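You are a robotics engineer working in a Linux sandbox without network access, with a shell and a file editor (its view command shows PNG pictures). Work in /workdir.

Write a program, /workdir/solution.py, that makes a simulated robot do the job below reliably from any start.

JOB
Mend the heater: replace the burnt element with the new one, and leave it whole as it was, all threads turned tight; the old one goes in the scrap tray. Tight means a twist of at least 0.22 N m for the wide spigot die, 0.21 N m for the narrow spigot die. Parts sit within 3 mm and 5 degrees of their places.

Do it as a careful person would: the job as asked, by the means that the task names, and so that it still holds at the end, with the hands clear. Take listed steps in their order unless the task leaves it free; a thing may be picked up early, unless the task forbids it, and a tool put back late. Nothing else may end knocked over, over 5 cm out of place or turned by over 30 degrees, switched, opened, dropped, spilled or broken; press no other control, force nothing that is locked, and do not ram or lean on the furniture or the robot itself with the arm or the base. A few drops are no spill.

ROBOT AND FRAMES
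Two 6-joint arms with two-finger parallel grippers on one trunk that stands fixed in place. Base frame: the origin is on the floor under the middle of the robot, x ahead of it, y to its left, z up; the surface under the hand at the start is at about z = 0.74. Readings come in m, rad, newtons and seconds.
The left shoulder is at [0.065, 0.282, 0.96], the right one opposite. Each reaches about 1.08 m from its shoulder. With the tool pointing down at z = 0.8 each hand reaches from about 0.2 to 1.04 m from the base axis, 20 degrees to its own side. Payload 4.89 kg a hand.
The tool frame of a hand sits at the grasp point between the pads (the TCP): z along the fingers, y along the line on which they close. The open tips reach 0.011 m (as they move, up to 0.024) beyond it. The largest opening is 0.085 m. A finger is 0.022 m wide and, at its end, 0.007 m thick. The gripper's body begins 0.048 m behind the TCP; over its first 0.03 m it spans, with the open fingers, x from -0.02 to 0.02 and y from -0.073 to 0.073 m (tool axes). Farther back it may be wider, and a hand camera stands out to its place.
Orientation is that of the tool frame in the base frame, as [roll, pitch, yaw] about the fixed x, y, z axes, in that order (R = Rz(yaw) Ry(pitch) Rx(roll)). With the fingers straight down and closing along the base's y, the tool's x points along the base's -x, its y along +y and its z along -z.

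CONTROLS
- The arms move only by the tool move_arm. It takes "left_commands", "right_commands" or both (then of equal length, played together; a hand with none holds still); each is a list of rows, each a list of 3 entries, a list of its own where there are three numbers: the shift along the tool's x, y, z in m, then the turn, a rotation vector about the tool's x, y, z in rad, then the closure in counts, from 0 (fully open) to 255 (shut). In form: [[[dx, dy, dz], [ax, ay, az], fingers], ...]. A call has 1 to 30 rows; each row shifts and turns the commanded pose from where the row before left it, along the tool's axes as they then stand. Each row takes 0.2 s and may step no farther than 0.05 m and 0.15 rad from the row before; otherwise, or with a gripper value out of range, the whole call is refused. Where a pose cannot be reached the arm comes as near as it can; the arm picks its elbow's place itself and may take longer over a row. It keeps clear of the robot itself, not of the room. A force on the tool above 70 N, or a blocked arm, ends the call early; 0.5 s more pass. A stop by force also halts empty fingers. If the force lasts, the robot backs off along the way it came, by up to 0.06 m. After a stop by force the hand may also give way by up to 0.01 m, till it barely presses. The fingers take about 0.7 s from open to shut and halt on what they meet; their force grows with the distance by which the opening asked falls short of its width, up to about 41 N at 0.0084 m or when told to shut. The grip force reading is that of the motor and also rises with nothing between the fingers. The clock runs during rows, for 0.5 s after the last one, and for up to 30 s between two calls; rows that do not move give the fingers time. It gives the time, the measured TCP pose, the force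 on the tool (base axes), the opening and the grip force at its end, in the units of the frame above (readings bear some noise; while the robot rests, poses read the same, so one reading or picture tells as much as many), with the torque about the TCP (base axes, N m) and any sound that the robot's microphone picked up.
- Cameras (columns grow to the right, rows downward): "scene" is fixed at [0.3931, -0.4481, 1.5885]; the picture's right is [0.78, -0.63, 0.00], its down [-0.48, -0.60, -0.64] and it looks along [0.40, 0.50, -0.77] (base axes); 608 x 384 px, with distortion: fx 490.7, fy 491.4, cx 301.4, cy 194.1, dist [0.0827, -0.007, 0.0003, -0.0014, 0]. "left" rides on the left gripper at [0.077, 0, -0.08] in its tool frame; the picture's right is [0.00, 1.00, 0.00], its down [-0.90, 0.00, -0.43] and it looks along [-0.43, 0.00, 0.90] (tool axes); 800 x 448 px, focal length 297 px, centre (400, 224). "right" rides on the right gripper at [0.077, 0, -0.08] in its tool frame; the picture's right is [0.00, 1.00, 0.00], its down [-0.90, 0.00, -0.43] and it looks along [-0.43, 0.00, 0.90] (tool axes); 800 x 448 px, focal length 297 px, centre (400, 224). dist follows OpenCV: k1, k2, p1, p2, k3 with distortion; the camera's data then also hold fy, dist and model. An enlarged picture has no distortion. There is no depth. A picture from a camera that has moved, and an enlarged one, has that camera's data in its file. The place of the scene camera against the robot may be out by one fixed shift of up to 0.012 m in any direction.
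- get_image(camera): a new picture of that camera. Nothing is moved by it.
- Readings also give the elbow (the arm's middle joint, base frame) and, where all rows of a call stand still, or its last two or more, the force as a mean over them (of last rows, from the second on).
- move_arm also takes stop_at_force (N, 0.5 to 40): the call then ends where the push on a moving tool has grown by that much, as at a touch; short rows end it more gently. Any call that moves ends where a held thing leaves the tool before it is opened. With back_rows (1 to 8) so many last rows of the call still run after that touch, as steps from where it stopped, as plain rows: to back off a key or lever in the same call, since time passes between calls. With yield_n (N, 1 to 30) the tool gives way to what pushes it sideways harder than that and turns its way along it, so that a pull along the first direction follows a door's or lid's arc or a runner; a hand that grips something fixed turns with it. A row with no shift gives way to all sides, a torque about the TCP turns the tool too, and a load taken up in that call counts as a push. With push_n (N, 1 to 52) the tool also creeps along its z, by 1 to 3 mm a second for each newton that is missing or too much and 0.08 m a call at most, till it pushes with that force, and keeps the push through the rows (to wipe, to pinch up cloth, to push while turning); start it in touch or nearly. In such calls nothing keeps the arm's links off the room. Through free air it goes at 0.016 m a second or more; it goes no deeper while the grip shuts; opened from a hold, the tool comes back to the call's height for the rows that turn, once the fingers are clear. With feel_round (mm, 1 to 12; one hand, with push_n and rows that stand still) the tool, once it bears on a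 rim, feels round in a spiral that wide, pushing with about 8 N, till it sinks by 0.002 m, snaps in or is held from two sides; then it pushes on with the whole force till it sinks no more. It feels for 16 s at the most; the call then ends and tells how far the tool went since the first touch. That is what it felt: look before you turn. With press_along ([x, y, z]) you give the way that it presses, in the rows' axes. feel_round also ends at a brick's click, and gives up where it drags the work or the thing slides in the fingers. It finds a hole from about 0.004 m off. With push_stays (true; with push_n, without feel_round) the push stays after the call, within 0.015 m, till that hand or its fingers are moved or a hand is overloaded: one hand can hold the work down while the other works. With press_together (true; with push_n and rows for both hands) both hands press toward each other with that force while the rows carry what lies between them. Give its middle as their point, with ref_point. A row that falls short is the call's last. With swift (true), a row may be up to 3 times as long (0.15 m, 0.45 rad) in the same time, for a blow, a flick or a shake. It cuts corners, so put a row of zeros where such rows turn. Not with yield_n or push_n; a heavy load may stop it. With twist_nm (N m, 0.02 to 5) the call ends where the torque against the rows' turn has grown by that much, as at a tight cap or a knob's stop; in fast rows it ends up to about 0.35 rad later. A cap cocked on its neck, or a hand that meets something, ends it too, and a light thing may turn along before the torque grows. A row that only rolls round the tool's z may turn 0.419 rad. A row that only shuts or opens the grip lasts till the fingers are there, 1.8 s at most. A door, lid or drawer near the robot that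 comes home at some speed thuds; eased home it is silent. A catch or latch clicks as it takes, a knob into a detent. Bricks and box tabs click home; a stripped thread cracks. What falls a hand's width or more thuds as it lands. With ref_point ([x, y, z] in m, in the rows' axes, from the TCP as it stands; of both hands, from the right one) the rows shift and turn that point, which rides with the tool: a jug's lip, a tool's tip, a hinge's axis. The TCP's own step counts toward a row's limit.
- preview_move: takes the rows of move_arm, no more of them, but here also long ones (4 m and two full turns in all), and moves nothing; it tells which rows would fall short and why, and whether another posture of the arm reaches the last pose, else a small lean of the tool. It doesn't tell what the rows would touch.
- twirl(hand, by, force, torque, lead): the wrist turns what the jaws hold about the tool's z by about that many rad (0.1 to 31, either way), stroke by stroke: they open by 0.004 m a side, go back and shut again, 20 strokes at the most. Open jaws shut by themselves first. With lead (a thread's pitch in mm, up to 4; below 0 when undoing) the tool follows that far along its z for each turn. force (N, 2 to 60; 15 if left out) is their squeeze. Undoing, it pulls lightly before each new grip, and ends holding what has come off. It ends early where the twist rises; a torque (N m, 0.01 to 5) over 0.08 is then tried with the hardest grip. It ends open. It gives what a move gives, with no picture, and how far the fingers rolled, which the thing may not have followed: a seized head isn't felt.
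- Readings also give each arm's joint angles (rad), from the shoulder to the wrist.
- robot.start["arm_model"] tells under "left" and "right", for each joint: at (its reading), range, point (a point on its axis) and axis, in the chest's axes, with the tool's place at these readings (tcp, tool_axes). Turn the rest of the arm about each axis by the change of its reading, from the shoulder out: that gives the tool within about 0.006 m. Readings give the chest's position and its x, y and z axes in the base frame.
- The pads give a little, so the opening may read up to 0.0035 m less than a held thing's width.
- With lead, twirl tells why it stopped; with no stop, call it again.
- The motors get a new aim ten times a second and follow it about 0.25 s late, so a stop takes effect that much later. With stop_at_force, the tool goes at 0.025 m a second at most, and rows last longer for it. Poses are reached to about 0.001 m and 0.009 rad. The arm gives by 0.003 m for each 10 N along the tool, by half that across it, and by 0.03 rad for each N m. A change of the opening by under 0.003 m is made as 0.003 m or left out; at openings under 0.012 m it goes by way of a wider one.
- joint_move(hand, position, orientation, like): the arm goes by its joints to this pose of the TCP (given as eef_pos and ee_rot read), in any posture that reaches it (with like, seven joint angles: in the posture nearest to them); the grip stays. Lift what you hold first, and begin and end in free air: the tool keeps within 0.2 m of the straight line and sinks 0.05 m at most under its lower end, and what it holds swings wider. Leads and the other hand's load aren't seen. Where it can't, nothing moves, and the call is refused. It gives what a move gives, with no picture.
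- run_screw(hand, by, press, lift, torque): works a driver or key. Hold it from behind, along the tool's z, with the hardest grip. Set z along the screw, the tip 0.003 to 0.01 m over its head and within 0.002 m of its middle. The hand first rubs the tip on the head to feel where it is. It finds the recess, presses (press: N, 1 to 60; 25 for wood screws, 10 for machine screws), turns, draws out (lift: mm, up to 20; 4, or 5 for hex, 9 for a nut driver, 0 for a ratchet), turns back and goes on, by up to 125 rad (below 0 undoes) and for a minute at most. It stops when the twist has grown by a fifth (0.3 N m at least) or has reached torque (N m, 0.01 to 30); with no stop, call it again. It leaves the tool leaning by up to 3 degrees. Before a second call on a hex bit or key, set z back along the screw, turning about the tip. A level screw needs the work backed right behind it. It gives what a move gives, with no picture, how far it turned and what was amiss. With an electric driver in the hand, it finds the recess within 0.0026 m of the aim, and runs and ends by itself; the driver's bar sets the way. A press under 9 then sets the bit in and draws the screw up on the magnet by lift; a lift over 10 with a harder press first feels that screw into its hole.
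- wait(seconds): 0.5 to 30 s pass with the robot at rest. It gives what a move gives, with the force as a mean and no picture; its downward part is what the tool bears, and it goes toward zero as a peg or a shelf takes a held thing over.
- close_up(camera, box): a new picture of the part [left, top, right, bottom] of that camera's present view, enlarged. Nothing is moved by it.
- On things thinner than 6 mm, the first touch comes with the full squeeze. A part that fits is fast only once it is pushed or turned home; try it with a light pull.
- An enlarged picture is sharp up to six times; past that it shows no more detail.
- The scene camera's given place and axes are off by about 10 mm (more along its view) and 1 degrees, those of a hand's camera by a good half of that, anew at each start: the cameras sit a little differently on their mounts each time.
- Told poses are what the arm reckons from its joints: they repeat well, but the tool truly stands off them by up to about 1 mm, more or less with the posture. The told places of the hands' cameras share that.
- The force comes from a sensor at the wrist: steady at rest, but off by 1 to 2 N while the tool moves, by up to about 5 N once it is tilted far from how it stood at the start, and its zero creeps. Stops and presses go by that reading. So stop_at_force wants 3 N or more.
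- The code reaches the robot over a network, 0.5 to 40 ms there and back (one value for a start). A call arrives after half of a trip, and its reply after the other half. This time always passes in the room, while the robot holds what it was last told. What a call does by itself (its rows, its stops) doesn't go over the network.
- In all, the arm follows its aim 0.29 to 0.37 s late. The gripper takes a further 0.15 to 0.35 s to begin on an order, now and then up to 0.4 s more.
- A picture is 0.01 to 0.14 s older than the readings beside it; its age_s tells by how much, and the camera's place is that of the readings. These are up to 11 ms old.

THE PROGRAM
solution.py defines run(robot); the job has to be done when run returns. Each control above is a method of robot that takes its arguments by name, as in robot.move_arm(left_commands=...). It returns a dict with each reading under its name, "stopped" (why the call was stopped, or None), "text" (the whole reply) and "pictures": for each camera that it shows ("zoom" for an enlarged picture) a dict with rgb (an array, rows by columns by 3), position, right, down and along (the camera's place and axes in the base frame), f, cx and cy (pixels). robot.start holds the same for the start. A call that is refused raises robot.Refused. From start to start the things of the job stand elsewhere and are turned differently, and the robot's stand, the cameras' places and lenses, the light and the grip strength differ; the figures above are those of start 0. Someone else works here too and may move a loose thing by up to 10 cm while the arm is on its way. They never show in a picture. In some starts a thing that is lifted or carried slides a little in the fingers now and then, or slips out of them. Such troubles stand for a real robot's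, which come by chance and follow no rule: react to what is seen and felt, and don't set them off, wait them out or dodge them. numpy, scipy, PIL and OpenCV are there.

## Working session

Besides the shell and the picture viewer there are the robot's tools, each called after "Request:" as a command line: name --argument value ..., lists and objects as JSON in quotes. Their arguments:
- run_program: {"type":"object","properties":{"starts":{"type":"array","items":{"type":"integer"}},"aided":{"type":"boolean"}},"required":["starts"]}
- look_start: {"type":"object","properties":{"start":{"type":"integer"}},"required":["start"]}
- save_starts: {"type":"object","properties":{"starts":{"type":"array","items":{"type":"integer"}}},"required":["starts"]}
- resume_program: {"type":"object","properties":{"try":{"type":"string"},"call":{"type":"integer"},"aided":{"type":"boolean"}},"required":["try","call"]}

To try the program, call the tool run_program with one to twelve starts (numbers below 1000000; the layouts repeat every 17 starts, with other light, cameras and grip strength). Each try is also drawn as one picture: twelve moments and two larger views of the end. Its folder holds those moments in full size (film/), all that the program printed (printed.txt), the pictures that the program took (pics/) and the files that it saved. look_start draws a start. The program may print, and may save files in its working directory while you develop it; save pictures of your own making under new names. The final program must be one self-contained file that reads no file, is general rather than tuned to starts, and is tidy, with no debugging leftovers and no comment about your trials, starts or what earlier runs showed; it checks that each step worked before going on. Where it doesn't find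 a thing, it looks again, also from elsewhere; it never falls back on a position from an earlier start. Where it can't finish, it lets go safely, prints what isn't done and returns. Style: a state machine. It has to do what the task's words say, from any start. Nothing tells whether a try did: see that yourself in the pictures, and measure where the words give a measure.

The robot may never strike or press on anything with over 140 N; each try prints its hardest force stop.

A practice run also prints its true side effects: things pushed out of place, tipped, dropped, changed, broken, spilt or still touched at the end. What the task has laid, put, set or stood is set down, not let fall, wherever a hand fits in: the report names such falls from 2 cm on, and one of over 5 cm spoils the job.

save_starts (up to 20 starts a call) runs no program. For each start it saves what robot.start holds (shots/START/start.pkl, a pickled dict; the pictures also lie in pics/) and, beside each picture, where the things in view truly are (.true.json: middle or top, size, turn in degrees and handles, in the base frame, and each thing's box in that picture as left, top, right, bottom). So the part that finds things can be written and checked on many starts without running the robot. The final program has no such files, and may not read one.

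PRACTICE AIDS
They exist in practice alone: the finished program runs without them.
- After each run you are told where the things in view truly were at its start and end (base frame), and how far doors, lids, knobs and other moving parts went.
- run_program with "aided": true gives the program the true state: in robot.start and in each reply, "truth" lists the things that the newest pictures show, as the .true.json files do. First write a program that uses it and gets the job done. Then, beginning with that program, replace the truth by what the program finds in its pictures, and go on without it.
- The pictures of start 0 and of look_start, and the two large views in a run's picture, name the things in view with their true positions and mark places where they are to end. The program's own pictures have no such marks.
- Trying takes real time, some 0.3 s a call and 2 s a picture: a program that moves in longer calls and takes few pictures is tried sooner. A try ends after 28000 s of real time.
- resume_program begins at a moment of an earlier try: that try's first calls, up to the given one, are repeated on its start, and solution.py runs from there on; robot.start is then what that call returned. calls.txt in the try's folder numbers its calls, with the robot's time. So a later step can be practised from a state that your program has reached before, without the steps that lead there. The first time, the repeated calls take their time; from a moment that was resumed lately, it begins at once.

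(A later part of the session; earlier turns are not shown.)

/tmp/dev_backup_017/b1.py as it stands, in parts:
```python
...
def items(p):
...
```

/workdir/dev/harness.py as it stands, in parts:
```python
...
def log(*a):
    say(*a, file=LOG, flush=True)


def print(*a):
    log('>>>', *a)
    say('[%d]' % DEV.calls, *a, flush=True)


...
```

View /tmp/a.png

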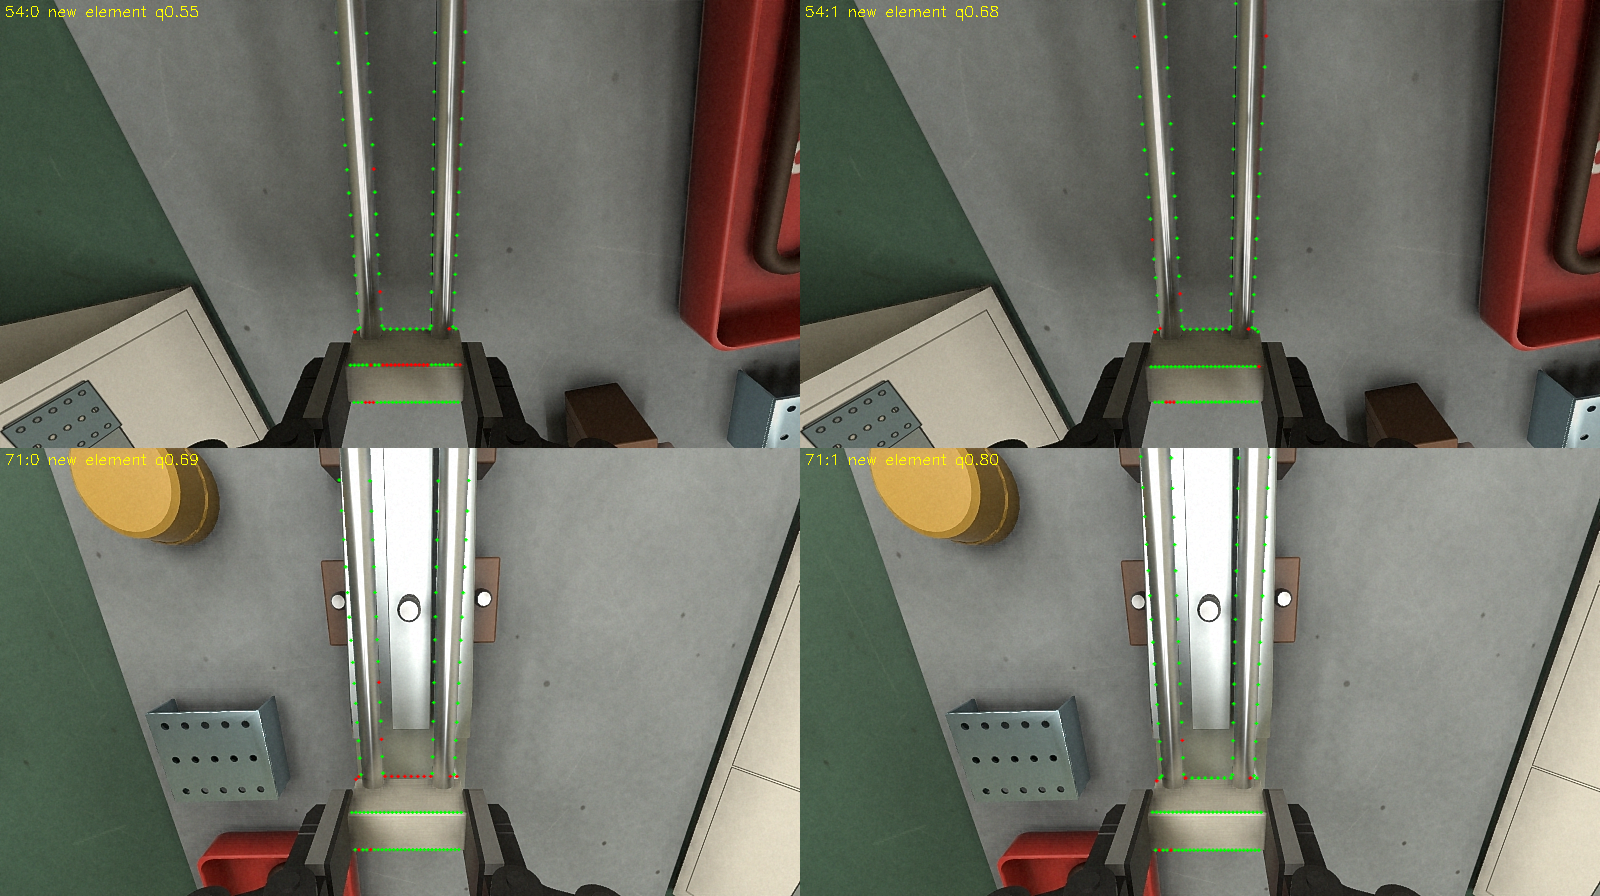

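```bash
cd /workdir/dev && cat > margins.py <<'EOF'
import glob, re, sys, numpy as np, collections
rows = collections.defaultdict(list)
for f in sorted(glob.glob('/workdir/runs/01[5-9]*/log.txt') + glob.glob('/workdir/runs/0[2-9]*/log.txt')):
    prev = None; truth = {}; state = ''
    for l in open(f):
        m = re.match(r'\[\d+ t\d+ r\d+\] (\w+)', l)
        if m: state = m[1]
        m = re.match(r'\s+fit p([\d,]+) (\w+ \w+|\w+) +(\w+) +q([\d.]+) s([\d.]+) \((.*?)\) d=\[(.*?)\]', l)
        if not m: continue
        cur = (m[1], m[2], m[3], float(m[4]), np.array(m[7].split(), float), m[6])
        if prev and prev[:2] == cur[:2] and prev[2] != cur[2] and cur[3] > prev[3] + 0.06 and cur[3] > 0.5 and state != 'TAKE_STOCK':
            rows[prev[2], cur[2]].append((cur[3] - prev[3], f.split('/')[3], cur[0], cur[1], prev[3], cur[3], cur[4], cur[5]))
        prev = cur
for k, v in rows.items():
    print(k, len(v))
    for r in sorted(v, key=lambda r: r[0]): print('  %.2f %s p%s %s %.2f>%.2f %s %s' % r)
EOF
python3 margins.py | cut -c1-170
```

```text
('IN_GRIP', 'SLID') 86
  0.06 019_start203 p21 narrow die 0.58>0.64 [-0.2  0.4 -1.5  3.5  0.7 -0.1] 683.4 6.2 819.0 | 0.2 -0.2 145.6
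  0.07 016_start4 p70 new element 0.63>0.70 [-1.   0.4 -0.6  3.5 25.9 -0.5] 897.0 -168.9 784.3 | 0.2 1.5 -142.6
  0.07 017_start9 p23 narrow die 0.64>0.71 [ 1.3 -0.2 -1.8  1.6  0.4  0.1] 784.4 107.2 818.6 | 0.1 0.1 155.4
  0.07 019_start206 p44 burnt element 0.68>0.75 [-1.1 -0.  -0.9  0.  13.2 -1. ] 548.7 -277.5 785.0 | 0.1 0.8 90.0
  0.07 019_start202 p94 new element 0.44>0.51 [  2.   -0.2  -2.4  -7.7  58.4 -21.6] 726.3 -173.2 783.0 | -0.5 3.3 88.7
  0.07 015_start10 p22 narrow die 0.57>0.64 [ 0.3 -0.1 -1.2 -2.6  6.1  0. ] 783.7 105.9 819.5 | -0.4 0.3 155.9
  0.07 017_start7 p21 narrow die 0.60>0.67 [ 0.5  0.3 -1.6  8.  -5.4 -0. ] 683.9 108.0 818.9 | 0.1 -0.2 153.8
  0.07 018_start106 p55 new element 0.70>0.77 [-0.9  0.1 -0.7 -0.8 30.9 -2.5] 943.2 -215.5 784.1 | -0.0 1.8 -144.3
  0.07 018_start111 p44 burnt element 0.74>0.81 [-0.5  0.3 -0.5  4.7  9.9  1.5] 697.7 -277.9 784.6 | 0.1 0.6 89.9
  0.08 016_start14 p59 new element 0.56>0.64 [  0.1   0.2  -0.6   1.6 -13.6  -5.6] 834.6 -228.9 783.8 | 0.1 -0.8 -15.5
  0.08 017_start7 p59 burnt element 0.67>0.75 [-1.2  0.1 -1.  -0.6  3.9  0. ] 599.2 -278.1 783.9 | -0.0 0.3 89.8
  0.08 018_start100 p54 new element 0.53>0.61 [ -1.7   0.   -1.7  -1.4 -35.7   3.4] 716.2 -187.6 782.6 | -0.1 -2.0 -102.2
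  0.08 018_start111 p61 new element 0.63>0.71 [-1.4  0.3 -1.1  2.1 28.4 -5. ] 937.6 -159.2 784.6 | 0.1 1.7 173.5
  0.08 019_start209 p92 burnt element 0.69>0.77 [-1.   0.2 -0.3  2.8  9.1  0.1] 650.3 -276.6 783.0 | 0.2 0.5 90.3
  0.08 019_start210 p26 wide die 0.60>0.68 [-0.  -0.1 -1.2  1.1 -0.6 -0.1] 684.0 40.6 819.1 | 0.1 0.2 148.0
  0.09 016_start15 p26 wide die 0.64>0.73 [ 0.3  0.2 -1.4 -2.8  0.6  0.1] 634.4 -10.1 818.9 | 0.1 0.1 143.1
  0.09 016_start3 p53 new element 0.56>0.65 [ -1.   -0.2  -0.8  -2.1 -14.4   0. ] 820.7 -194.7 784.4 | -0.1 -0.8 -110.2
  0.09 016_start4 p21 narrow die 0.55>0.64 [ 0.4 -0.1 -1.3  0.6 -2.6 -0.1] 734.1 106.6 818.9 | 0.2 -0.1 154.9
  0.09 017_start1 p22 narrow die 0.61>0.70 [ 0.9  0.  -1.3  1.8 -0.4  0. ] 625.4 175.7 782.4 | -0.1 -0.2 -0.0
  0.09 018_start100 p21 narrow die 0.63>0.72 [-0.   0.7 -1.4  3.3 10.5 -0. ] 633.7 55.5 819.2 | 0.0 0.2 148.3
  0.09 018_start105 p43 burnt element 0.79>0.88 [-0.6 -0.  -1.1 -0.9 15.5 -0. ] 684.7 -28.6 819.9 | -0.1 0.9 90.6
  0.09 018_start107 p55 new element 0.67>0.76 [ -1.2   0.2  -0.8   0.7 101.3   6.2] 736.9 -29.0 818.7 | 0.2 5.9 91.1
  0.09 019_start209 p121 new element 0.56>0.65 [ 1.  -0.2 -0.3 -3.3 25.5  0.5] 733.2 -26.1 818.1 | -0.1 1.7 90.3
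  0.09 017_start11 p21 narrow die 0.57>0.66 [ 0.1 -0.2 -1.2  3.7  1.9  0.3] 734.5 56.2 819.2 | 0.1 0.2 151.4
  0.09 017_start4 p77 new element 0.69>0.78 [-1.   0.1 -0.5 -1.5 28.6 -4.7] 909.8 -179.9 784.3 | -0.1 1.8 -165.3
  0.09 019_start204 p21 narrow die 0.59>0.68 [ 0.4 -0.6 -1.4  3.7 -1.3  0. ] 783.7 105.8 819.4 | -0.1 0.3 155.4
  0.10 017_start4 p68 new element 0.75>0.85 [-1.   0.  -0.6 -1.3 24.9 -0.3] 944.1 -214.6 784.8 | -0.1 1.6 -143.7
  0.11 015_start15 p21 narrow die 0.56>0.67 [ 0.9 -0.5 -1.6 -4.6 -0.3  0.1] 634.5 55.6 819.5 | 0.1 0.5 148.2
  0.11 016_start15 p44 burnt element 0.65>0.76 [-1.   0.3 -1.   1.6  4.9 -4.7] 550.4 -327.3 783.9 | 0.0 0.2 89.8
  0.11 018_start103 p44 burnt element 0.68>0.79 [-1.3  0.4 -0.8  1.8 15.7  0.2] 601.0 -277.7 785.1 | 0.4 0.8 90.1
  0.11 019_start202 p85 new element 0.50>0.61 [  0.3  -1.3  -1.9 -11.7  77.8  -7.1] 634.3 -75.3 818.5 | -0.2 3.0 89.5
  0.11 018_start105 p44 burnt element 0.70>0.81 [-1.1  0.2 -0.1  1.9 56.9  1.2] 598.6 -279.1 784.6 | -0.1 3.3 90.1
  0.11 019_start202 p71 new element 0.69>0.80 [-1.1 -0.2 -0.6 -2.1 31.3 -2.5] 631.3 -77.9 819.2 | -0.1 0.4 89.0
  0.12 015_start14 p34 narrow die 0.61>0.73 [ 0.5 -0.2 -1.9 -1.1  8.1  0.1] 719.2 190.2 784.8 | -0.1 0.4 0.1
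  0.12 015_start15 p26 wide die 0.60>0.72 [-1.4  0.2 -1.6 -1.9  8.7  0.1] 635.0 -10.8 819.3 | 0.5 0.4 143.1
  0.12 015_start4 p26 narrow die 0.62>0.74 [ 0.8  0.  -1.3  0.3  2.7  0. ] 674.8 174.0 784.4 | -0.2 0.3 0.3
  0.12 016_start0 p53 new element 0.58>0.70 [ -1.5   0.4  -2.2   2.2 -31.1  -0.4] 827.5 -199.0 783.8 | 0.2 -1.8 -73.6
  0.12 016_start10 p55 burnt element 0.68>0.80 [-0.4 -0.1 -1.1 -0.5  4.5  2.1] 698.6 -277.4 783.9 | -0.0 0.3 90.2
  0.12 019_start205 p38 wide die 0.67>0.79 [ 1.2  0.3 -1.3  0.9  2.1 -0. ] 684.4 40.7 818.9 | 0.1 0.2 148.1
  0.12 017_start9 p87 new element 0.42>0.54 [ -0.8  -0.3  -1.3   6.5   2.9 -23.7] 912.0 -113.5 787.6 | -1.6 1.9 173.5
  0.13 016_start0 p26 wide die 0.56>0.69 [-0.8  0.1 -1.2  4.1 11.3 -0. ] 784.2 40.6 818.2 | -0.1 0.2 150.8
  0.13 017_start11 p39 wide die 0.61>0.74 [-0.2  0.  -1.4  5.8  6.2 -0. ] 734.9 -10.0 819.4 | 0.1 0.4 146.5
  0.13 017_start7 p26 wide die 0.64>0.77 [-0.3 -0.5 -1.5 -1.4 -2.3 -0.2] 684.6 41.2 818.7 | -0.1 0.2 148.2
  0.13 018_start108 p26 wide die 0.53>0.66 [-0.   0.4 -1.3  1.5  8.7  0.1] 683.3 39.9 818.8 | 0.2 0.1 148.3
  0.13 019_start202 p54 new element 0.55>0.68 [ -0.8   0.5  -1.8   3.  -39.1   3.1] 717.3 -186.7 783.7 | 0.2 -2.1 -102.4
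  0.13 019_start209 p26 wide die 0.60>0.73 [-0.2  0.1 -1.5 -1.2 -0.7  0. ] 734.7 40.9 817.8 | 0.1 0.1 149.6
  0.15 017_start16 p21 narrow die 0.59>0.74 [-0.  -0.8 -1.4  0.4 -7.8 -0. ] 684.5 6.2 818.8 | -0.0 -0.2 145.9
  0.16 015_start14 p38 wide die 0.54>0.70 [-0.5 -0.3 -1.8  3.8  1.6 -0.1] 734.8 40.7 819.0 | 0.0 -0.1 149.8
  0.17 015_start4 p30 wide die 0.55>0.72 [ 0.4 -0.5 -1.3 -1.8 11.4  0. ] 734.2 40.0 819.0 | 0.1 0.3 149.4
  0.17 016_start0 p54 new element 0.49>0.66 [ 1.7 -0.3  1.2 -4.8 30.3 -2. ] 784.9 -25.9 822.6 | -0.4 1.4 90.4
  0.17 017_start1 p26 wide die 0.57>0.74 [ 0.2 -0.2 -1.8  5.6 -3.4  0.2] 683.6 40.6 817.7 | -0.2 -0.2 148.1
  0.18 018_start105 p64 new element 0.52>0.70 [ 0.7 -0.2  1.6 -4.9 51.5  1. ] 684.8 -27.8 821.5 | -0.3 2.8 90.5
  0.19 015_start0 p29 wide die 0.50>0.69 [-0.3 -0.4 -1.4 -4.9  9.6 -0.1] 783.5 40.4 818.7 | -0.2 0.4 150.5
  0.21 018_start103 p26 wide die 0.56>0.77 [-0.4  0.2 -2.   6.5  0.2  0. ] 684.2 38.6 818.3 | 0.1 -0.0 148.1
  0.21 018_start110 p54 new element 0.38>0.59 [-2.6 -0.3 -5.2 -0.6 -4.6  5.5] 835.7 -257.6 780.2 | -0.0 -0.1 65.2
  0.22 016_start4 p26 wide die 0.51>0.73 [-1.  -0.9 -1.3  1.  13.6 -0.1] 734.4 40.0 819.1 | 0.2 0.3 149.7
  0.23 019_start204 p54 new element 0.51>0.74 [ -1.3  -0.1  -2.   -0.2 -38.4  13.3] 826.9 -199.8 783.0 | 0.0 -2.2 -73.7
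  0.23 019_start207 p26 wide die 0.49>0.72 [-0.3 -0.  -2.1  0.2 -0.2 -0. ] 684.2 41.4 816.4 | -0.0 -0.1 148.1
  0.25 019_start210 p80 new element 0.38>0.63 [  1.7   0.2  -4.2   1.5 -14.5   6.5] 789.4 -77.3 781.4 | -0.1 -1.0 90.0
  0.26 018_start102 p26 wide die 0.45>0.71 [-0.5  0.2 -2.3 -2.4  8.8 -0.1] 784.7 40.6 817.1 | -0.0 0.2 151.1
  0.26 015_start13 p36 wide die 0.39>0.65 [ 0.4 -0.1 -2.6  5.8  6.8  0.2] 684.9 -59.7 815.2 | 0.2 -0.1 141.1
  0.27 015_start13 p31 narrow die 0.32>0.59 [ 1.  -0.2 -2.2 -2.1 -2.6 -0. ] 684.2 7.0 815.6 | -0.0 0.4 146.5
  0.27 019_start211 p26 wide die 0.43>0.70 [-1.3 -0.2 -1.8 -2.2 12.5 -0. ] 684.6 40.7 818.5 | -0.0 0.3 148.6
  0.28 016_start2 p26 wide die 0.46>0.74 [-0.4 -0.3 -1.8 -5.2  2.6 -0.1] 633.7 40.3 818.4 | -0.5 0.1 146.6
  0.30 018_start109 p26 wide die 0.40>0.70 [-0.1  0.1 -2.9 -0.  10.2  0. ] 684.3 39.5 816.0 | -0.2 0.8 148.8
  0.30 019_start208 p26 wide die 0.40>0.70 [ 1.3  0.5 -2.7  7.3 10.3 -0.2] 733.5 40.1 816.7 | 0.2 0.3 149.2
  0.30 019_start211 p21 narrow die 0.27>0.57 [ 0.9  0.1 -2.4 -6.7  1.2 -0.2] 684.4 106.5 818.4 | -0.0 -0.2 153.9
  0.30 019_start202 p26 wide die 0.41>0.71 [-0.  -0.2 -2.1 -4.9 -3.4 -0. ] 633.7 -8.3 817.0 | -0.1 0.1 143.1
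  0.31 018_start111 p26 wide die 0.41>0.72 [-0.2  0.2 -2.2  4.3  7.9 -0. ] 783.9 39.8 818.2 | 0.2 0.1 151.2
  0.34 018_start109 p21 narrow die 0.22>0.56 [ 0.4 -0.  -2.8  1.4  6.4 -0. ] 684.3 106.0 816.2 | 0.1 0.7 153.6
  0.36 019_start206 p26 wide die 0.35>0.71 [-0.   0.  -2.5 -2.1 -7.7  0. ] 634.0 40.4 816.3 | 0.1 -0.3 147.0
  0.37 018_start111 p21 narrow die 0.22>0.59 [ 1.3  0.3 -2.5  2.3 -3.9 -0.2] 783.5 106.3 817.0 | 0.1 0.0 155.4
  0.38 016_start3 p81 heat shield 0.45>0.83 [ 1.5 -0.3 -1.5 -0.6  5.2 -2.3] 685.1 -28.5 818.8 | -0.0 0.3 91.0
  0.38 019_start202 p127 flat plate 0.34>0.72 [  0.1  -0.2   0.2  -7.4 -66.1   5.3] 528.3 230.8 784.6 | -0.5 -3.8 89.0
  0.46 016_start3 p43 burnt element 0.42>0.88 [-0.3  1.  -1.6  5.6  8.1 -5.1] 685.6 -29.7 818.7 | 0.3 0.6 90.4
  0.46 016_start2 p62 flat plate 0.35>0.81 [-2.9  0.3 -1.6 -4.9 33.2  7.2] 635.0 37.0 818.7 | -0.3 1.9 91.1
  0.48 018_start101 p21 narrow die 0.25>0.73 [  0.5   0.   -2.1  -5.2 -10.1  -0.1] 683.7 5.7 817.0 | 0.0 -0.5 145.8
  0.49 018_start106 p22 narrow die 0.23>0.72 [ 0.1 -0.1 -2.3  2.3 -8.8 -0.1] 733.6 105.9 817.0 | 0.0 -0.4 154.2
  0.50 016_start5 p22 narrow die 0.23>0.73 [ 0.3 -0.2 -3.1  0.2  1.4  0.1] 674.0 174.8 782.7 | 0.3 0.0 0.2
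  0.50 019_start207 p21 narrow die 0.17>0.67 [-0.6  0.2 -1.9  0.6 -9.2 -0.1] 683.6 107.0 818.8 | 0.3 -0.5 153.6
  0.51 019_start206 p21 narrow die 0.20>0.71 [-0.5  0.1 -2.1 -1.7  0.3 -0. ] 634.2 106.1 817.9 | -0.1 0.1 152.5
  0.52 016_start5 p21 narrow die 0.15>0.67 [-0.8  0.4 -2.4  3.7  0.1  0. ] 734.7 105.8 817.8 | 0.1 0.1 154.6
  0.54 019_start200 p21 narrow die 0.16>0.70 [-0.6 -0.  -2.6  0.5  1.  -0. ] 684.1 5.6 816.4 | 0.1 0.2 145.7
  0.54 018_start110 p64 flat plate 0.23>0.77 [-3.8 -0.4 -1.9 -6.  36.4  4.3] 783.7 36.8 817.6 | -0.5 2.1 91.0
  0.65 016_start2 p27 wide die 0.10>0.75 [ 0.1  0.2 -6.3  2.9 -1.1  0. ] 529.5 84.5 778.1 | 0.1 -0.2 0.3
  0.70 019_start204 p37 flat plate 0.16>0.86 [-3.7  0.1 -1.9 -3.7 30.   7.9] 679.0 215.0 783.9 | -0.2 1.6 91.1
('LEVEL', 'ASKEW') 24
  0.07 016_start0 p40,41 scrap tray 0.51>0.58 [ 0.2 -0.1  0.  -2.9  0.7 -0.1] 700.5 -203.0 748.9 | 3.6 0.0 89.7
  0.08 016_start10 p51,52 scrap tray 0.51>0.59 [-0.  -0.1  0.1  3.1  1.3 -0.9] 699.9 -203.3 748.8 | 3.5 -0.0 89.9
  0.08 016_start4 p40,41 scrap tray 0.51>0.59 [ -0.7  -0.1  -0.7  10.8 -28.6   4.5] 650.3 -203.9 748.7 | 0.6 -1.6 90.2
  0.11 016_start12 p43,44 scrap tray 0.50>0.61 [ -0.8  -0.4  -1.    4.1 -29.7   3.6] 801.0 -203.4 749.1 | 0.2 -1.7 90.4
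  0.11 017_start9 p98,99 flat plate 0.79>0.90 [  0.6  -0.4  -1.1 -39.1  -7.1   1.6] 686.7 197.7 749.0 | -2.3 -0.4 71.4
  0.13 016_start2 p50,51 new element 0.49>0.62 [ -0.5  -0.3  -0.7 -12.8 -14.4   9. ] 794.4 -204.6 750.5 | -5.7 3.6 -53.5
  0.13 017_start9 p111,112 flat plate 0.73>0.86 [  0.3  -0.3  -0.7 -25.4  -7.2   0.9] 687.0 197.8 748.4 | -3.7 -0.7 71.5
  0.14 016_start10 p61,62 new element 0.52>0.66 [-1.2  0.3 -0.8 -0.3 -9.1 -1.1] 922.7 -215.8 752.1 | -1.6 4.6 -21.6
  0.14 016_start5 p40,41 scrap tray 0.48>0.62 [-0.3  0.4  0.3  1.4  1.8 -2.1] 649.8 -203.1 749.5 | 3.2 0.1 90.1
  0.15 016_start15 p95,96 scrap tray 0.51>0.66 [ -0.2  -1.1  -1.4  24.3 -19.1  12.1] 550.4 -253.3 748.8 | 1.4 -1.1 90.8
  0.15 017_start9 p108,109 flat plate 0.72>0.87 [  0.2  -0.4  -0.5 -39.2  -6.2   0.8] 686.7 197.6 749.2 | -2.2 -0.3 71.4
  0.16 016_start0 p98,99 scrap tray 0.51>0.67 [ -0.3  -0.8  -1.2  29.  -16.7  12.3] 700.0 -203.0 748.8 | 1.7 -1.0 90.4
  0.16 017_start9 p117,118 flat plate 0.77>0.93 [  0.7  -0.5  -1.6 -34.3 -11.9   1.8] 686.9 197.7 748.2 | -2.0 -0.7 71.5
  0.17 016_start2 p89,90 scrap tray 0.51>0.68 [ -0.5  -0.6  -0.9  23.4 -18.5  13.1] 549.6 -203.1 748.7 | 1.3 -1.1 90.7
  0.17 017_start9 p92,93 flat plate 0.74>0.91 [  0.5  -0.5  -1.5 -55.1 -10.4   2.1] 686.7 197.7 748.6 | -3.2 -0.6 71.5
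  0.18 016_start12 p103,104 scrap tray 0.51>0.69 [ -0.   -1.1  -0.9  18.8 -18.   11.1] 800.1 -203.0 749.3 | 1.1 -1.0 90.9
  0.18 016_start5 p98,99 scrap tray 0.51>0.69 [-0.3 -0.9 -1.  48.2  0.3 -1.4] 649.9 -203.3 749.5 | 2.8 -0.0 90.1
  0.18 016_start2 p40,41 scrap tray 0.50>0.68 [-0.  -0.2 -0.1  5.5 -6.8  2.4] 549.6 -203.1 748.6 | 1.8 -1.6 90.8
  0.18 017_start9 p101,102 flat plate 0.74>0.92 [  0.   -0.   -0.3 -13.5  -4.    0.6] 686.7 197.7 748.6 | -3.0 -0.7 71.5
  0.19 016_start3 p109,110 scrap tray 0.51>0.70 [ -0.5  -1.2  -1.2  23.8 -19.6  12.1] 599.9 -203.9 748.3 | 1.4 -1.2 90.7
  0.20 016_start3 p40,41 scrap tray 0.51>0.71 [ -0.4   0.4  -0.9   9.5 -13.2   1.6] 600.0 -204.0 748.3 | 0.5 -0.7 89.9
  0.20 019_start206 p50,51 new element 0.42>0.62 [ -1.    0.1  -0.8 -19.    5.4   3.1] 794.2 -204.6 751.7 | -5.9 3.9 -53.4
  0.20 018_start104 p50,51 new element 0.47>0.67 [ -0.4  -0.7   0.7 -12.1 -10.7   9.5] 794.4 -205.1 751.2 | -5.5 3.6 -53.5
  0.21 016_start13 p92,93 scrap tray 0.51>0.72 [ -0.4  -0.7  -1.1  23.7 -11.9   9.8] 599.9 -303.3 748.9 | 1.4 -0.7 90.5
('BETWEEN_PADS', 'ASKEW') 10
  0.06 018_start111 p60 new element 0.61>0.67 [ -0.8  -0.1  -0.5  -0.4  28.9 -14.5] 936.6 -159.2 749.7 | -0.0 1.7 173.4
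  0.07 017_start9 p77 new element 0.52>0.59 [  1.7   0.1   1.7 -20.8   8.7  22.9] 910.1 -121.5 751.8 | -1.2 0.5 175.9
  0.08 019_start210 p87 new element 0.59>0.67 [-0.4  0.4 -0.2 -5.  26.1 -1.8] 788.6 -79.2 749.7 | -0.3 1.5 89.9
  0.09 018_start105 p62 new element 0.56>0.65 [ -0.9   0.4  -1.9   4.4 -38.    3.7] 816.7 -183.4 748.2 | 0.3 -2.2 -112.4
  0.13 019_start202 p115 new element 0.54>0.67 [  1.1  -0.4  -0.9  17.5 -26.1  14.9] 620.0 186.3 749.0 | 1.0 -1.5 11.2
  0.15 019_start201 p64 narrow die 0.61>0.76 [  0.7   0.6  -0.2   6.5 -35.7   1.8] 779.7 197.3 766.4 | 178.8 86.6 15.7
  0.15 019_start202 p157 heat shield 0.75>0.90 [ 0.1 -1.1 -0.2 16.4 -1.9  0.5] 558.4 -73.5 773.6 | -178.8 -0.1 97.4
  0.16 017_start9 p86 new element 0.44>0.60 [ -0.2   0.4   0.1 -35.   28.3  27.1] 910.2 -114.1 750.3 | -2.0 1.7 174.9
  0.17 019_start204 p128 wide die 0.72>0.89 [  1.5  -0.   -2.1  38.1 -55.9  -3.2] 864.2 -232.8 770.2 | -168.5 88.5 84.8
  0.31 019_start207 p55 heat shield 0.54>0.85 [  0.   -0.5   1.  -61.9   5.9  -5.7] 605.8 -7.4 772.1 | 179.1 -0.1 -122.3
```

```bash
cd /workdir/dev && wc -l p*.py && cat p0_head.py p1_shape.py p2_parts.py
```

```text
  100 p0_head.py
  125 p1_shape.py
  141 p2_parts.py
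  242 p3_vision.py
  238 p4_arm.py
  481 p5_bench.py
  702 p6_job.py
 2029 total
import collections
import copy
import enum
import functools
import itertools
import math

import cv2
import numpy as np
from scipy.optimize import least_squares
from scipy.spatial.transform import Rotation

MM = 0.001
X, Y, Z = np.eye(3)
ORIGIN = np.eye(4)
DOWN = np.diag([-1.0, 1.0, -1.0])

# The gripper: closure counts, the openings they give, and the fingertips' reach beyond the tool point.
CLOSURES = (255, 200, 160, 140, 120, 100, 80, 40, 0)
GAPS = np.array([0, 18.5, 31.2, 38.5, 45.1, 52.4, 58.3, 72.4, 85.1]) * MM
TIP_REACHES = np.array([24.2, 24.1, 23.6, 22.8, 21.7, 20.4, 19.4, 15.5, 10.9]) * MM


class Trouble(Exception):
    """A step has not worked."""


# ---------------------------------------------------------------- poses

def rot(axis, angle):
    return cv2.Rodrigues(np.asarray(axis, float) * angle)[0]


def rotvec(R):
    return Rotation.from_matrix(R).as_rotvec()


def pose(position=(0, 0, 0), rotation=None):
    T = np.eye(4)
    T[:3, 3] = position
    if rotation is not None:
        T[:3, :3] = rotation
    return T


def flat_pose(x, y, z, yaw=0.0):
    return pose((x, y, z), rot((0, 0, 1), yaw))


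def facing_down(yaw):
    return rot(Z, yaw) @ DOWN


def nudge(step):
    """The pose for a 6-vector of shift and rotation vector."""
    return pose(step[:3], rot(step[3:], 1))


def offset(A, B):
    """The 6-vector that takes pose A to pose B, in A's axes."""
    D = inverse(A) @ B
    return np.r_[D[:3, 3], rotvec(D[:3, :3])]


def inverse(T):
    return pose(-T[:3, :3].T @ T[:3, 3], T[:3, :3].T)


def moved(T, shift):
    return pose(T[:3, 3] + shift, T[:3, :3])


def turned(T, rotation, centre):
    return pose(centre + rotation @ (T[:3, 3] - centre), rotation @ T[:3, :3])


def apply(T, points):
    return np.asarray(points, float) @ T[:3, :3].T + T[:3, 3]


def distance(A, B):
    return np.linalg.norm(A[:3, 3] - B[:3, 3])


def heading(T):
    return math.atan2(-T[0, 1], T[1, 1])


def swing(a, b):
    """The rotation vector that takes direction a to direction b the shortest way."""
    axis = np.cross(a, b)
    return unit(axis) * math.atan2(np.linalg.norm(axis), a @ b)


def wrap(angle):
    return (angle + math.pi) % (2 * math.pi) - math.pi


def unit(v):
    return v / np.maximum(np.linalg.norm(v, axis=-1, keepdims=True), 1e-12)


# ---------------------------------------------------------------- shapes

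class Shape:
    """Edges, round rods and convex solids of a rigid thing. Built in mm, kept in m."""

    def __init__(self):
        self.points = np.zeros((0, 3))
        self.tangents = np.zeros((0, 3))
        self.radii = np.zeros(0)
        self.solids = []
        self.corners = np.zeros((0, 3))
        self.labels = []  #DEV

    def _add(self, points, tangents, radius=0.0):
        self.points = np.vstack([self.points, points * MM])
        self.tangents = np.vstack([self.tangents, unit(tangents)])
        self.radii = np.r_[self.radii, np.full(len(points), radius * MM)]
        self.labels += [len(set(self.labels))] * len(points)  #DEV

    def line(self, a, b, radius=0.0, step=2.5):
        """A straight edge, or with a radius the two outlines of a rod."""
        a, b = np.array(a, float), np.array(b, float)
        n = max(1, round(np.linalg.norm(b - a) / step))
        points = a + np.outer((np.arange(n) + 0.5) / n, b - a)
        for r in {radius, -radius}:
            self._add(points, np.tile(b - a, (n, 1)), r)

    def rim(self, corners, z, closed=True, step=2.5):
        corners = [(x, y, z) for x, y in corners]
        for a, b in zip(corners, corners[1:] + corners[:closed]):
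            self.line(a, b, step=step)

    def arc(self, x, y, z, r, start=0.0, sweep=2 * math.pi, radius=0.0, step=2.0):
        n = max(8, round(r * sweep / step))
        a = start + sweep * (np.arange(n) + 0.5) / n
        c, s, zero = np.cos(a), np.sin(a), np.zeros(n)
        for side in {radius, -radius}:
            self._add(np.c_[x + r * c, y + r * s, zero + z], np.c_[-s, c, zero], side)

    def prism(self, corners, low, high):
        """A convex solid over an anticlockwise outline; it hides the edges behind it."""
        a = np.array(corners, float) * MM
        d = unit(np.roll(a, -1, 0) - a)
        normals = np.c_[d[:, 1], -d[:, 0], np.zeros(len(a))]
        sides = np.c_[normals, (normals[:, :2] * a).sum(1)]
        self.solids.append(np.vstack([sides, [0, 0, 1, high * MM], [0, 0, -1, -low * MM]]))
        for z in (low, high):
            self.corners = np.vstack([self.corners, np.c_[a, np.full(len(a), z * MM)]])
        return self

    def block(self, corners, low, high):
        """A prism with all its edges."""
        corners = [tuple(c) for c in corners]
        for z in (low, high):
            self.rim(corners, z, step=6)
        for x, y in corners:
            self.line((x, y, low), (x, y, high), step=6)
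        self.prism(corners, low, high)

    def post(self, x, y, r, low, high):
        a = np.arange(16) * math.pi / 8
        self.prism(np.c_[x + r * np.cos(a), y + r * np.sin(a)], low, high)

    def join(self, other, T):
        self.points = np.vstack([self.points, apply(T, other.points)])
        self.tangents = np.vstack([self.tangents, other.tangents @ T[:3, :3].T])
        self.radii = np.r_[self.radii, other.radii]
        self.solids += other.solids_at(T)
        self.corners = np.vstack([self.corners, apply(T, other.corners)])
        self.labels += [l + 100 * (1 + max(self.labels + [-100]) // 100) for l in other.labels]  #DEV
        return self

    def solids_at(self, T):
        return [move_solid(T, s) for s in self.solids]

    def resting(self, rotation):
        """The pose with this rotation that has the shape's lowest corner at z = 0."""
        return pose(-Z * (self.corners @ rotation[2]).min(), rotation)

    def seen_from(self, eye):
        """The edge points for an eye at this place in the shape's own frame."""
        sight = eye - self.points
        sight -= self.tangents * (sight * self.tangents).sum(1, keepdims=True)
        sine = np.abs(self.radii) / np.maximum(np.linalg.norm(sight, axis=1), 0.03)
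        sight = unit(sight)
        across = np.cross(self.tangents, sight) * (self.radii * np.sqrt(1 - sine ** 2))[:, None]
        return self.points + across + sight * (np.abs(self.radii) * sine)[:, None]


def move_solid(T, planes):
    normals = planes[:, :3] @ T[:3, :3].T
    return np.c_[normals, planes[:, 3] + normals @ T[:3, 3]]


def hidden(points, eye, solids, skin):
    """Which points have a solid, grown by skin, between them and the eye."""
    out = np.zeros(len(points), bool)
    for planes in solids:
        outside = points @ planes[:, :3].T - planes[:, 3] - skin
        rate = (eye - points) @ planes[:, :3].T
        t = -outside / np.where(np.abs(rate) < 1e-9, 1e-9, rate)
        enter = np.where(rate < 0, t, 0.0).max(1).clip(0)
        leave = np.where(rate >= 0, t, 1.0).min(1).clip(None, 1)
        out |= enter < leave
    return out


def clearance(points, solids):
    """About how far the nearest of the points stays outside the solids."""
    if not solids:
        return 1.0
    planes = np.vstack(solids)
    firsts = np.cumsum([0] + [len(s) for s in solids[:-1]])
    return np.maximum.reduceat(planes[:, :3] @ points.T - planes[:, 3:], firsts).min()


def box(x0, x1, y0, y1):
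    return [(x0, y0), (x1, y0), (x1, y1), (x0, y1)]


def mirrored(half):
    """The anticlockwise outline whose left half, from tail to nose, is given."""
    return [(x, -y) for x, y in half] + half[::-1]


# The heater's frame: x towards its nose, z up, the origin under the wide die's stud.

STUD_PITCH = 66
PLATE_SIDE = [(-51.6, 26), (78, 21.3), (92, 15.6), (97.6, 8.8)]


def die_shape(r):
    s = Shape()
    s.arc(0, 0, 30, r - 2)
    s.arc(0, 0, 27.7, r)
    s.arc(0, 0, 10.2, r + 1.35)
    s.arc(0, 0, 0.4, r + 1.35)
    s.arc(0, 0, 0, 4.3, step=1)
    s.line((0, 0, 13), (0, 0, 27), radius=r)
    s.line((0, 0, 0), (0, 0, 10), radius=r + 1.35)
    s.post(0, 0, r, 0, 27.7)
    s.post(0, 0, r + 1.35, 0, 10.2)
    s.post(0, 0, r - 2, 27.7, 30)
    return s


def plate_shape():
    s = Shape()
    outline = mirrored(PLATE_SIDE)
    s.rim(outline, 9.9)
    s.rim(outline, 0.3)
    for x in (0, STUD_PITCH):
        s.arc(x, 0, 10, 4.5, step=0.8)
    s.prism(outline, 0, 10)
    return s


def shield_shape():
    s = Shape()
    length, width, height = 25.85, 27.8, 22.5
    s.rim(box(-length, length, -width, width), height)
    for y in (-width, width):
        s.line((-length, y, 0), (length, y, 0))
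        for x in (-length, length):
            s.line((x, y, 0), (x, y, 22))
    for x in (-19, 0, 19):
        for y in range(-20, 21, 10):
            s.arc(x, y, height, 1.9)
    s.prism(box(-length, length, -width, width), 21, height)
    s.prism(box(-length, length, -width, -26.6), 0, 22)
    s.prism(box(-length, length, 26.6, width), 0, 22)
    return s


def element_shape():
    s = Shape()
    block, bend = box(-7.9, 7.9, -19.8, 19.8), 140
    s.rim(block, 21.8, step=1.3)
    s.rim(block, 0.2)
    for x, y in block:
        s.line((x, y, 1), (x, y, 21))
    for y in (-13, 13):
        s.line((8, y, 4), (bend, y, 4), radius=4, step=7)
        s.prism(box(8, bend + 10, y - 2.8, y + 2.8), 1.2, 6.8)
    s.arc(bend, 0, 4, 13, -math.pi / 2, math.pi, radius=4, step=3)
    s.prism(block, 0, 22)
    s.prism(box(bend + 10.2, bend + 15.8, -8, 8), 1.2, 6.8)
    return s


def stud_shape():
    s = Shape()
    s.arc(0, 0, 34, 3, step=0.8)
    s.line((0, 0, 15), (0, 0, 32), radius=4, step=1.5)
    s.post(0, 0, 3.7, 14, 33)
    return s


def grooved_shape():
    s = Shape()
    outline = mirrored([(-56.3, 26)] + PLATE_SIDE[1:])
    s.rim(outline, 13.8, closed=False)
    s.rim(outline, 0.2, closed=False)
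    tail = [(-56.3, 26), (-96, 26), (-96, -26), (-56.3, -26)]
    s.rim(tail, 5.8, closed=False)
    s.rim(tail, 0.2, closed=False)
    for r, x in ((8.1, -51.8), (17.4, -56.3)):
        s.arc(71.4, 0, 14, r, -math.pi / 2, math.pi)
        for y in (-r, r):
            s.line((x, y, 14), (71.4, y, 14), step=4)
    s.line((-51.8, -8.1, 14), (-51.8, 8.1, 14), step=1.5)
    for y in (-1, 1):
        s.line((-56.3, 17.4 * y, 14), (-56.3, 26 * y, 14), step=1.5)
    for x in (0, STUD_PITCH):
        s.join(stud_shape(), pose((x * MM, 0, 0)))
    s.prism(outline, 0, 14)
    s.prism(box(-96, -56.3, -26, 26), 0, 6)
    return s


def tray_shape():
    s = Shape()
    length, width = 104.5, 44.5
    for side in (-1, 1):
        for z in (0.5, 24.5):
            s.line((-92, side * width, z), (92, side * width, z), step=6)
            s.line((side * length, -33, z), (side * length, 33, z), step=3)
        s.prism(box(-length, length, *sorted((side * width, side * 41))), 0, 25)
        s.prism(box(*sorted((side * length, side * 101)), -width, width), 0, 25)
    return s


def leaflet_shape():
    """A card that leans back on a stand. The origin is the middle of its foot; x points back."""
    s = Shape()
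    s.line((0, -211, 0), (0, 211, 0), step=12)
    for y in (-211, 211):
        s.line((0, y, 0), (140, y, 250), step=12)
    s.join(Shape().prism([(0, 0), (193, 0), (148, 265)], -211, 211), pose(rotation=rot(X, math.pi / 2)))
    return s


@functools.lru_cache(maxsize=None)
def hand_shape(gap):
    """The gripper, its camera and the wrist in the tool frame, at an opening in whole mm."""
    s, side = Shape(), Shape()
    y, tip = gap / 2, tip_reach(gap * MM) / MM
    for half_width, outline in (
            (11, [(y, tip), (y, tip - 38), (y + 7.5, tip - 38), (y + 7.5, tip)]),
            (14, [(y + 3, tip - 24), (y + 3, tip - 58), (y + 31, tip - 58), (y + 31, tip - 46), (y + 10, tip - 24)]),
            (20, [(y + 18, tip - 45), (8, -80), (8, -100), (68, -100), (68, -84), (y + 31, tip - 48)])):
        for corners in (outline, [(-a, b) for a, b in outline[::-1]]):
            side.block(corners, -half_width, half_width)
    s.join(side, pose(rotation=np.array([Y, Z, X]).T))
    s.block(box(-20, 20, -42, 42), -80, -48)
    s.block(box(52, 116, -26, 26), -140, -68)
    ring = np.arange(12) * math.pi / 6
    s.block(np.c_[np.cos(ring), np.sin(ring)] * 50, -260, -80)
    return s


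def tip_reach(gap):
    """How far the fingertips stand beyond the tool point."""
    return np.interp(gap, GAPS, TIP_REACHES)
```

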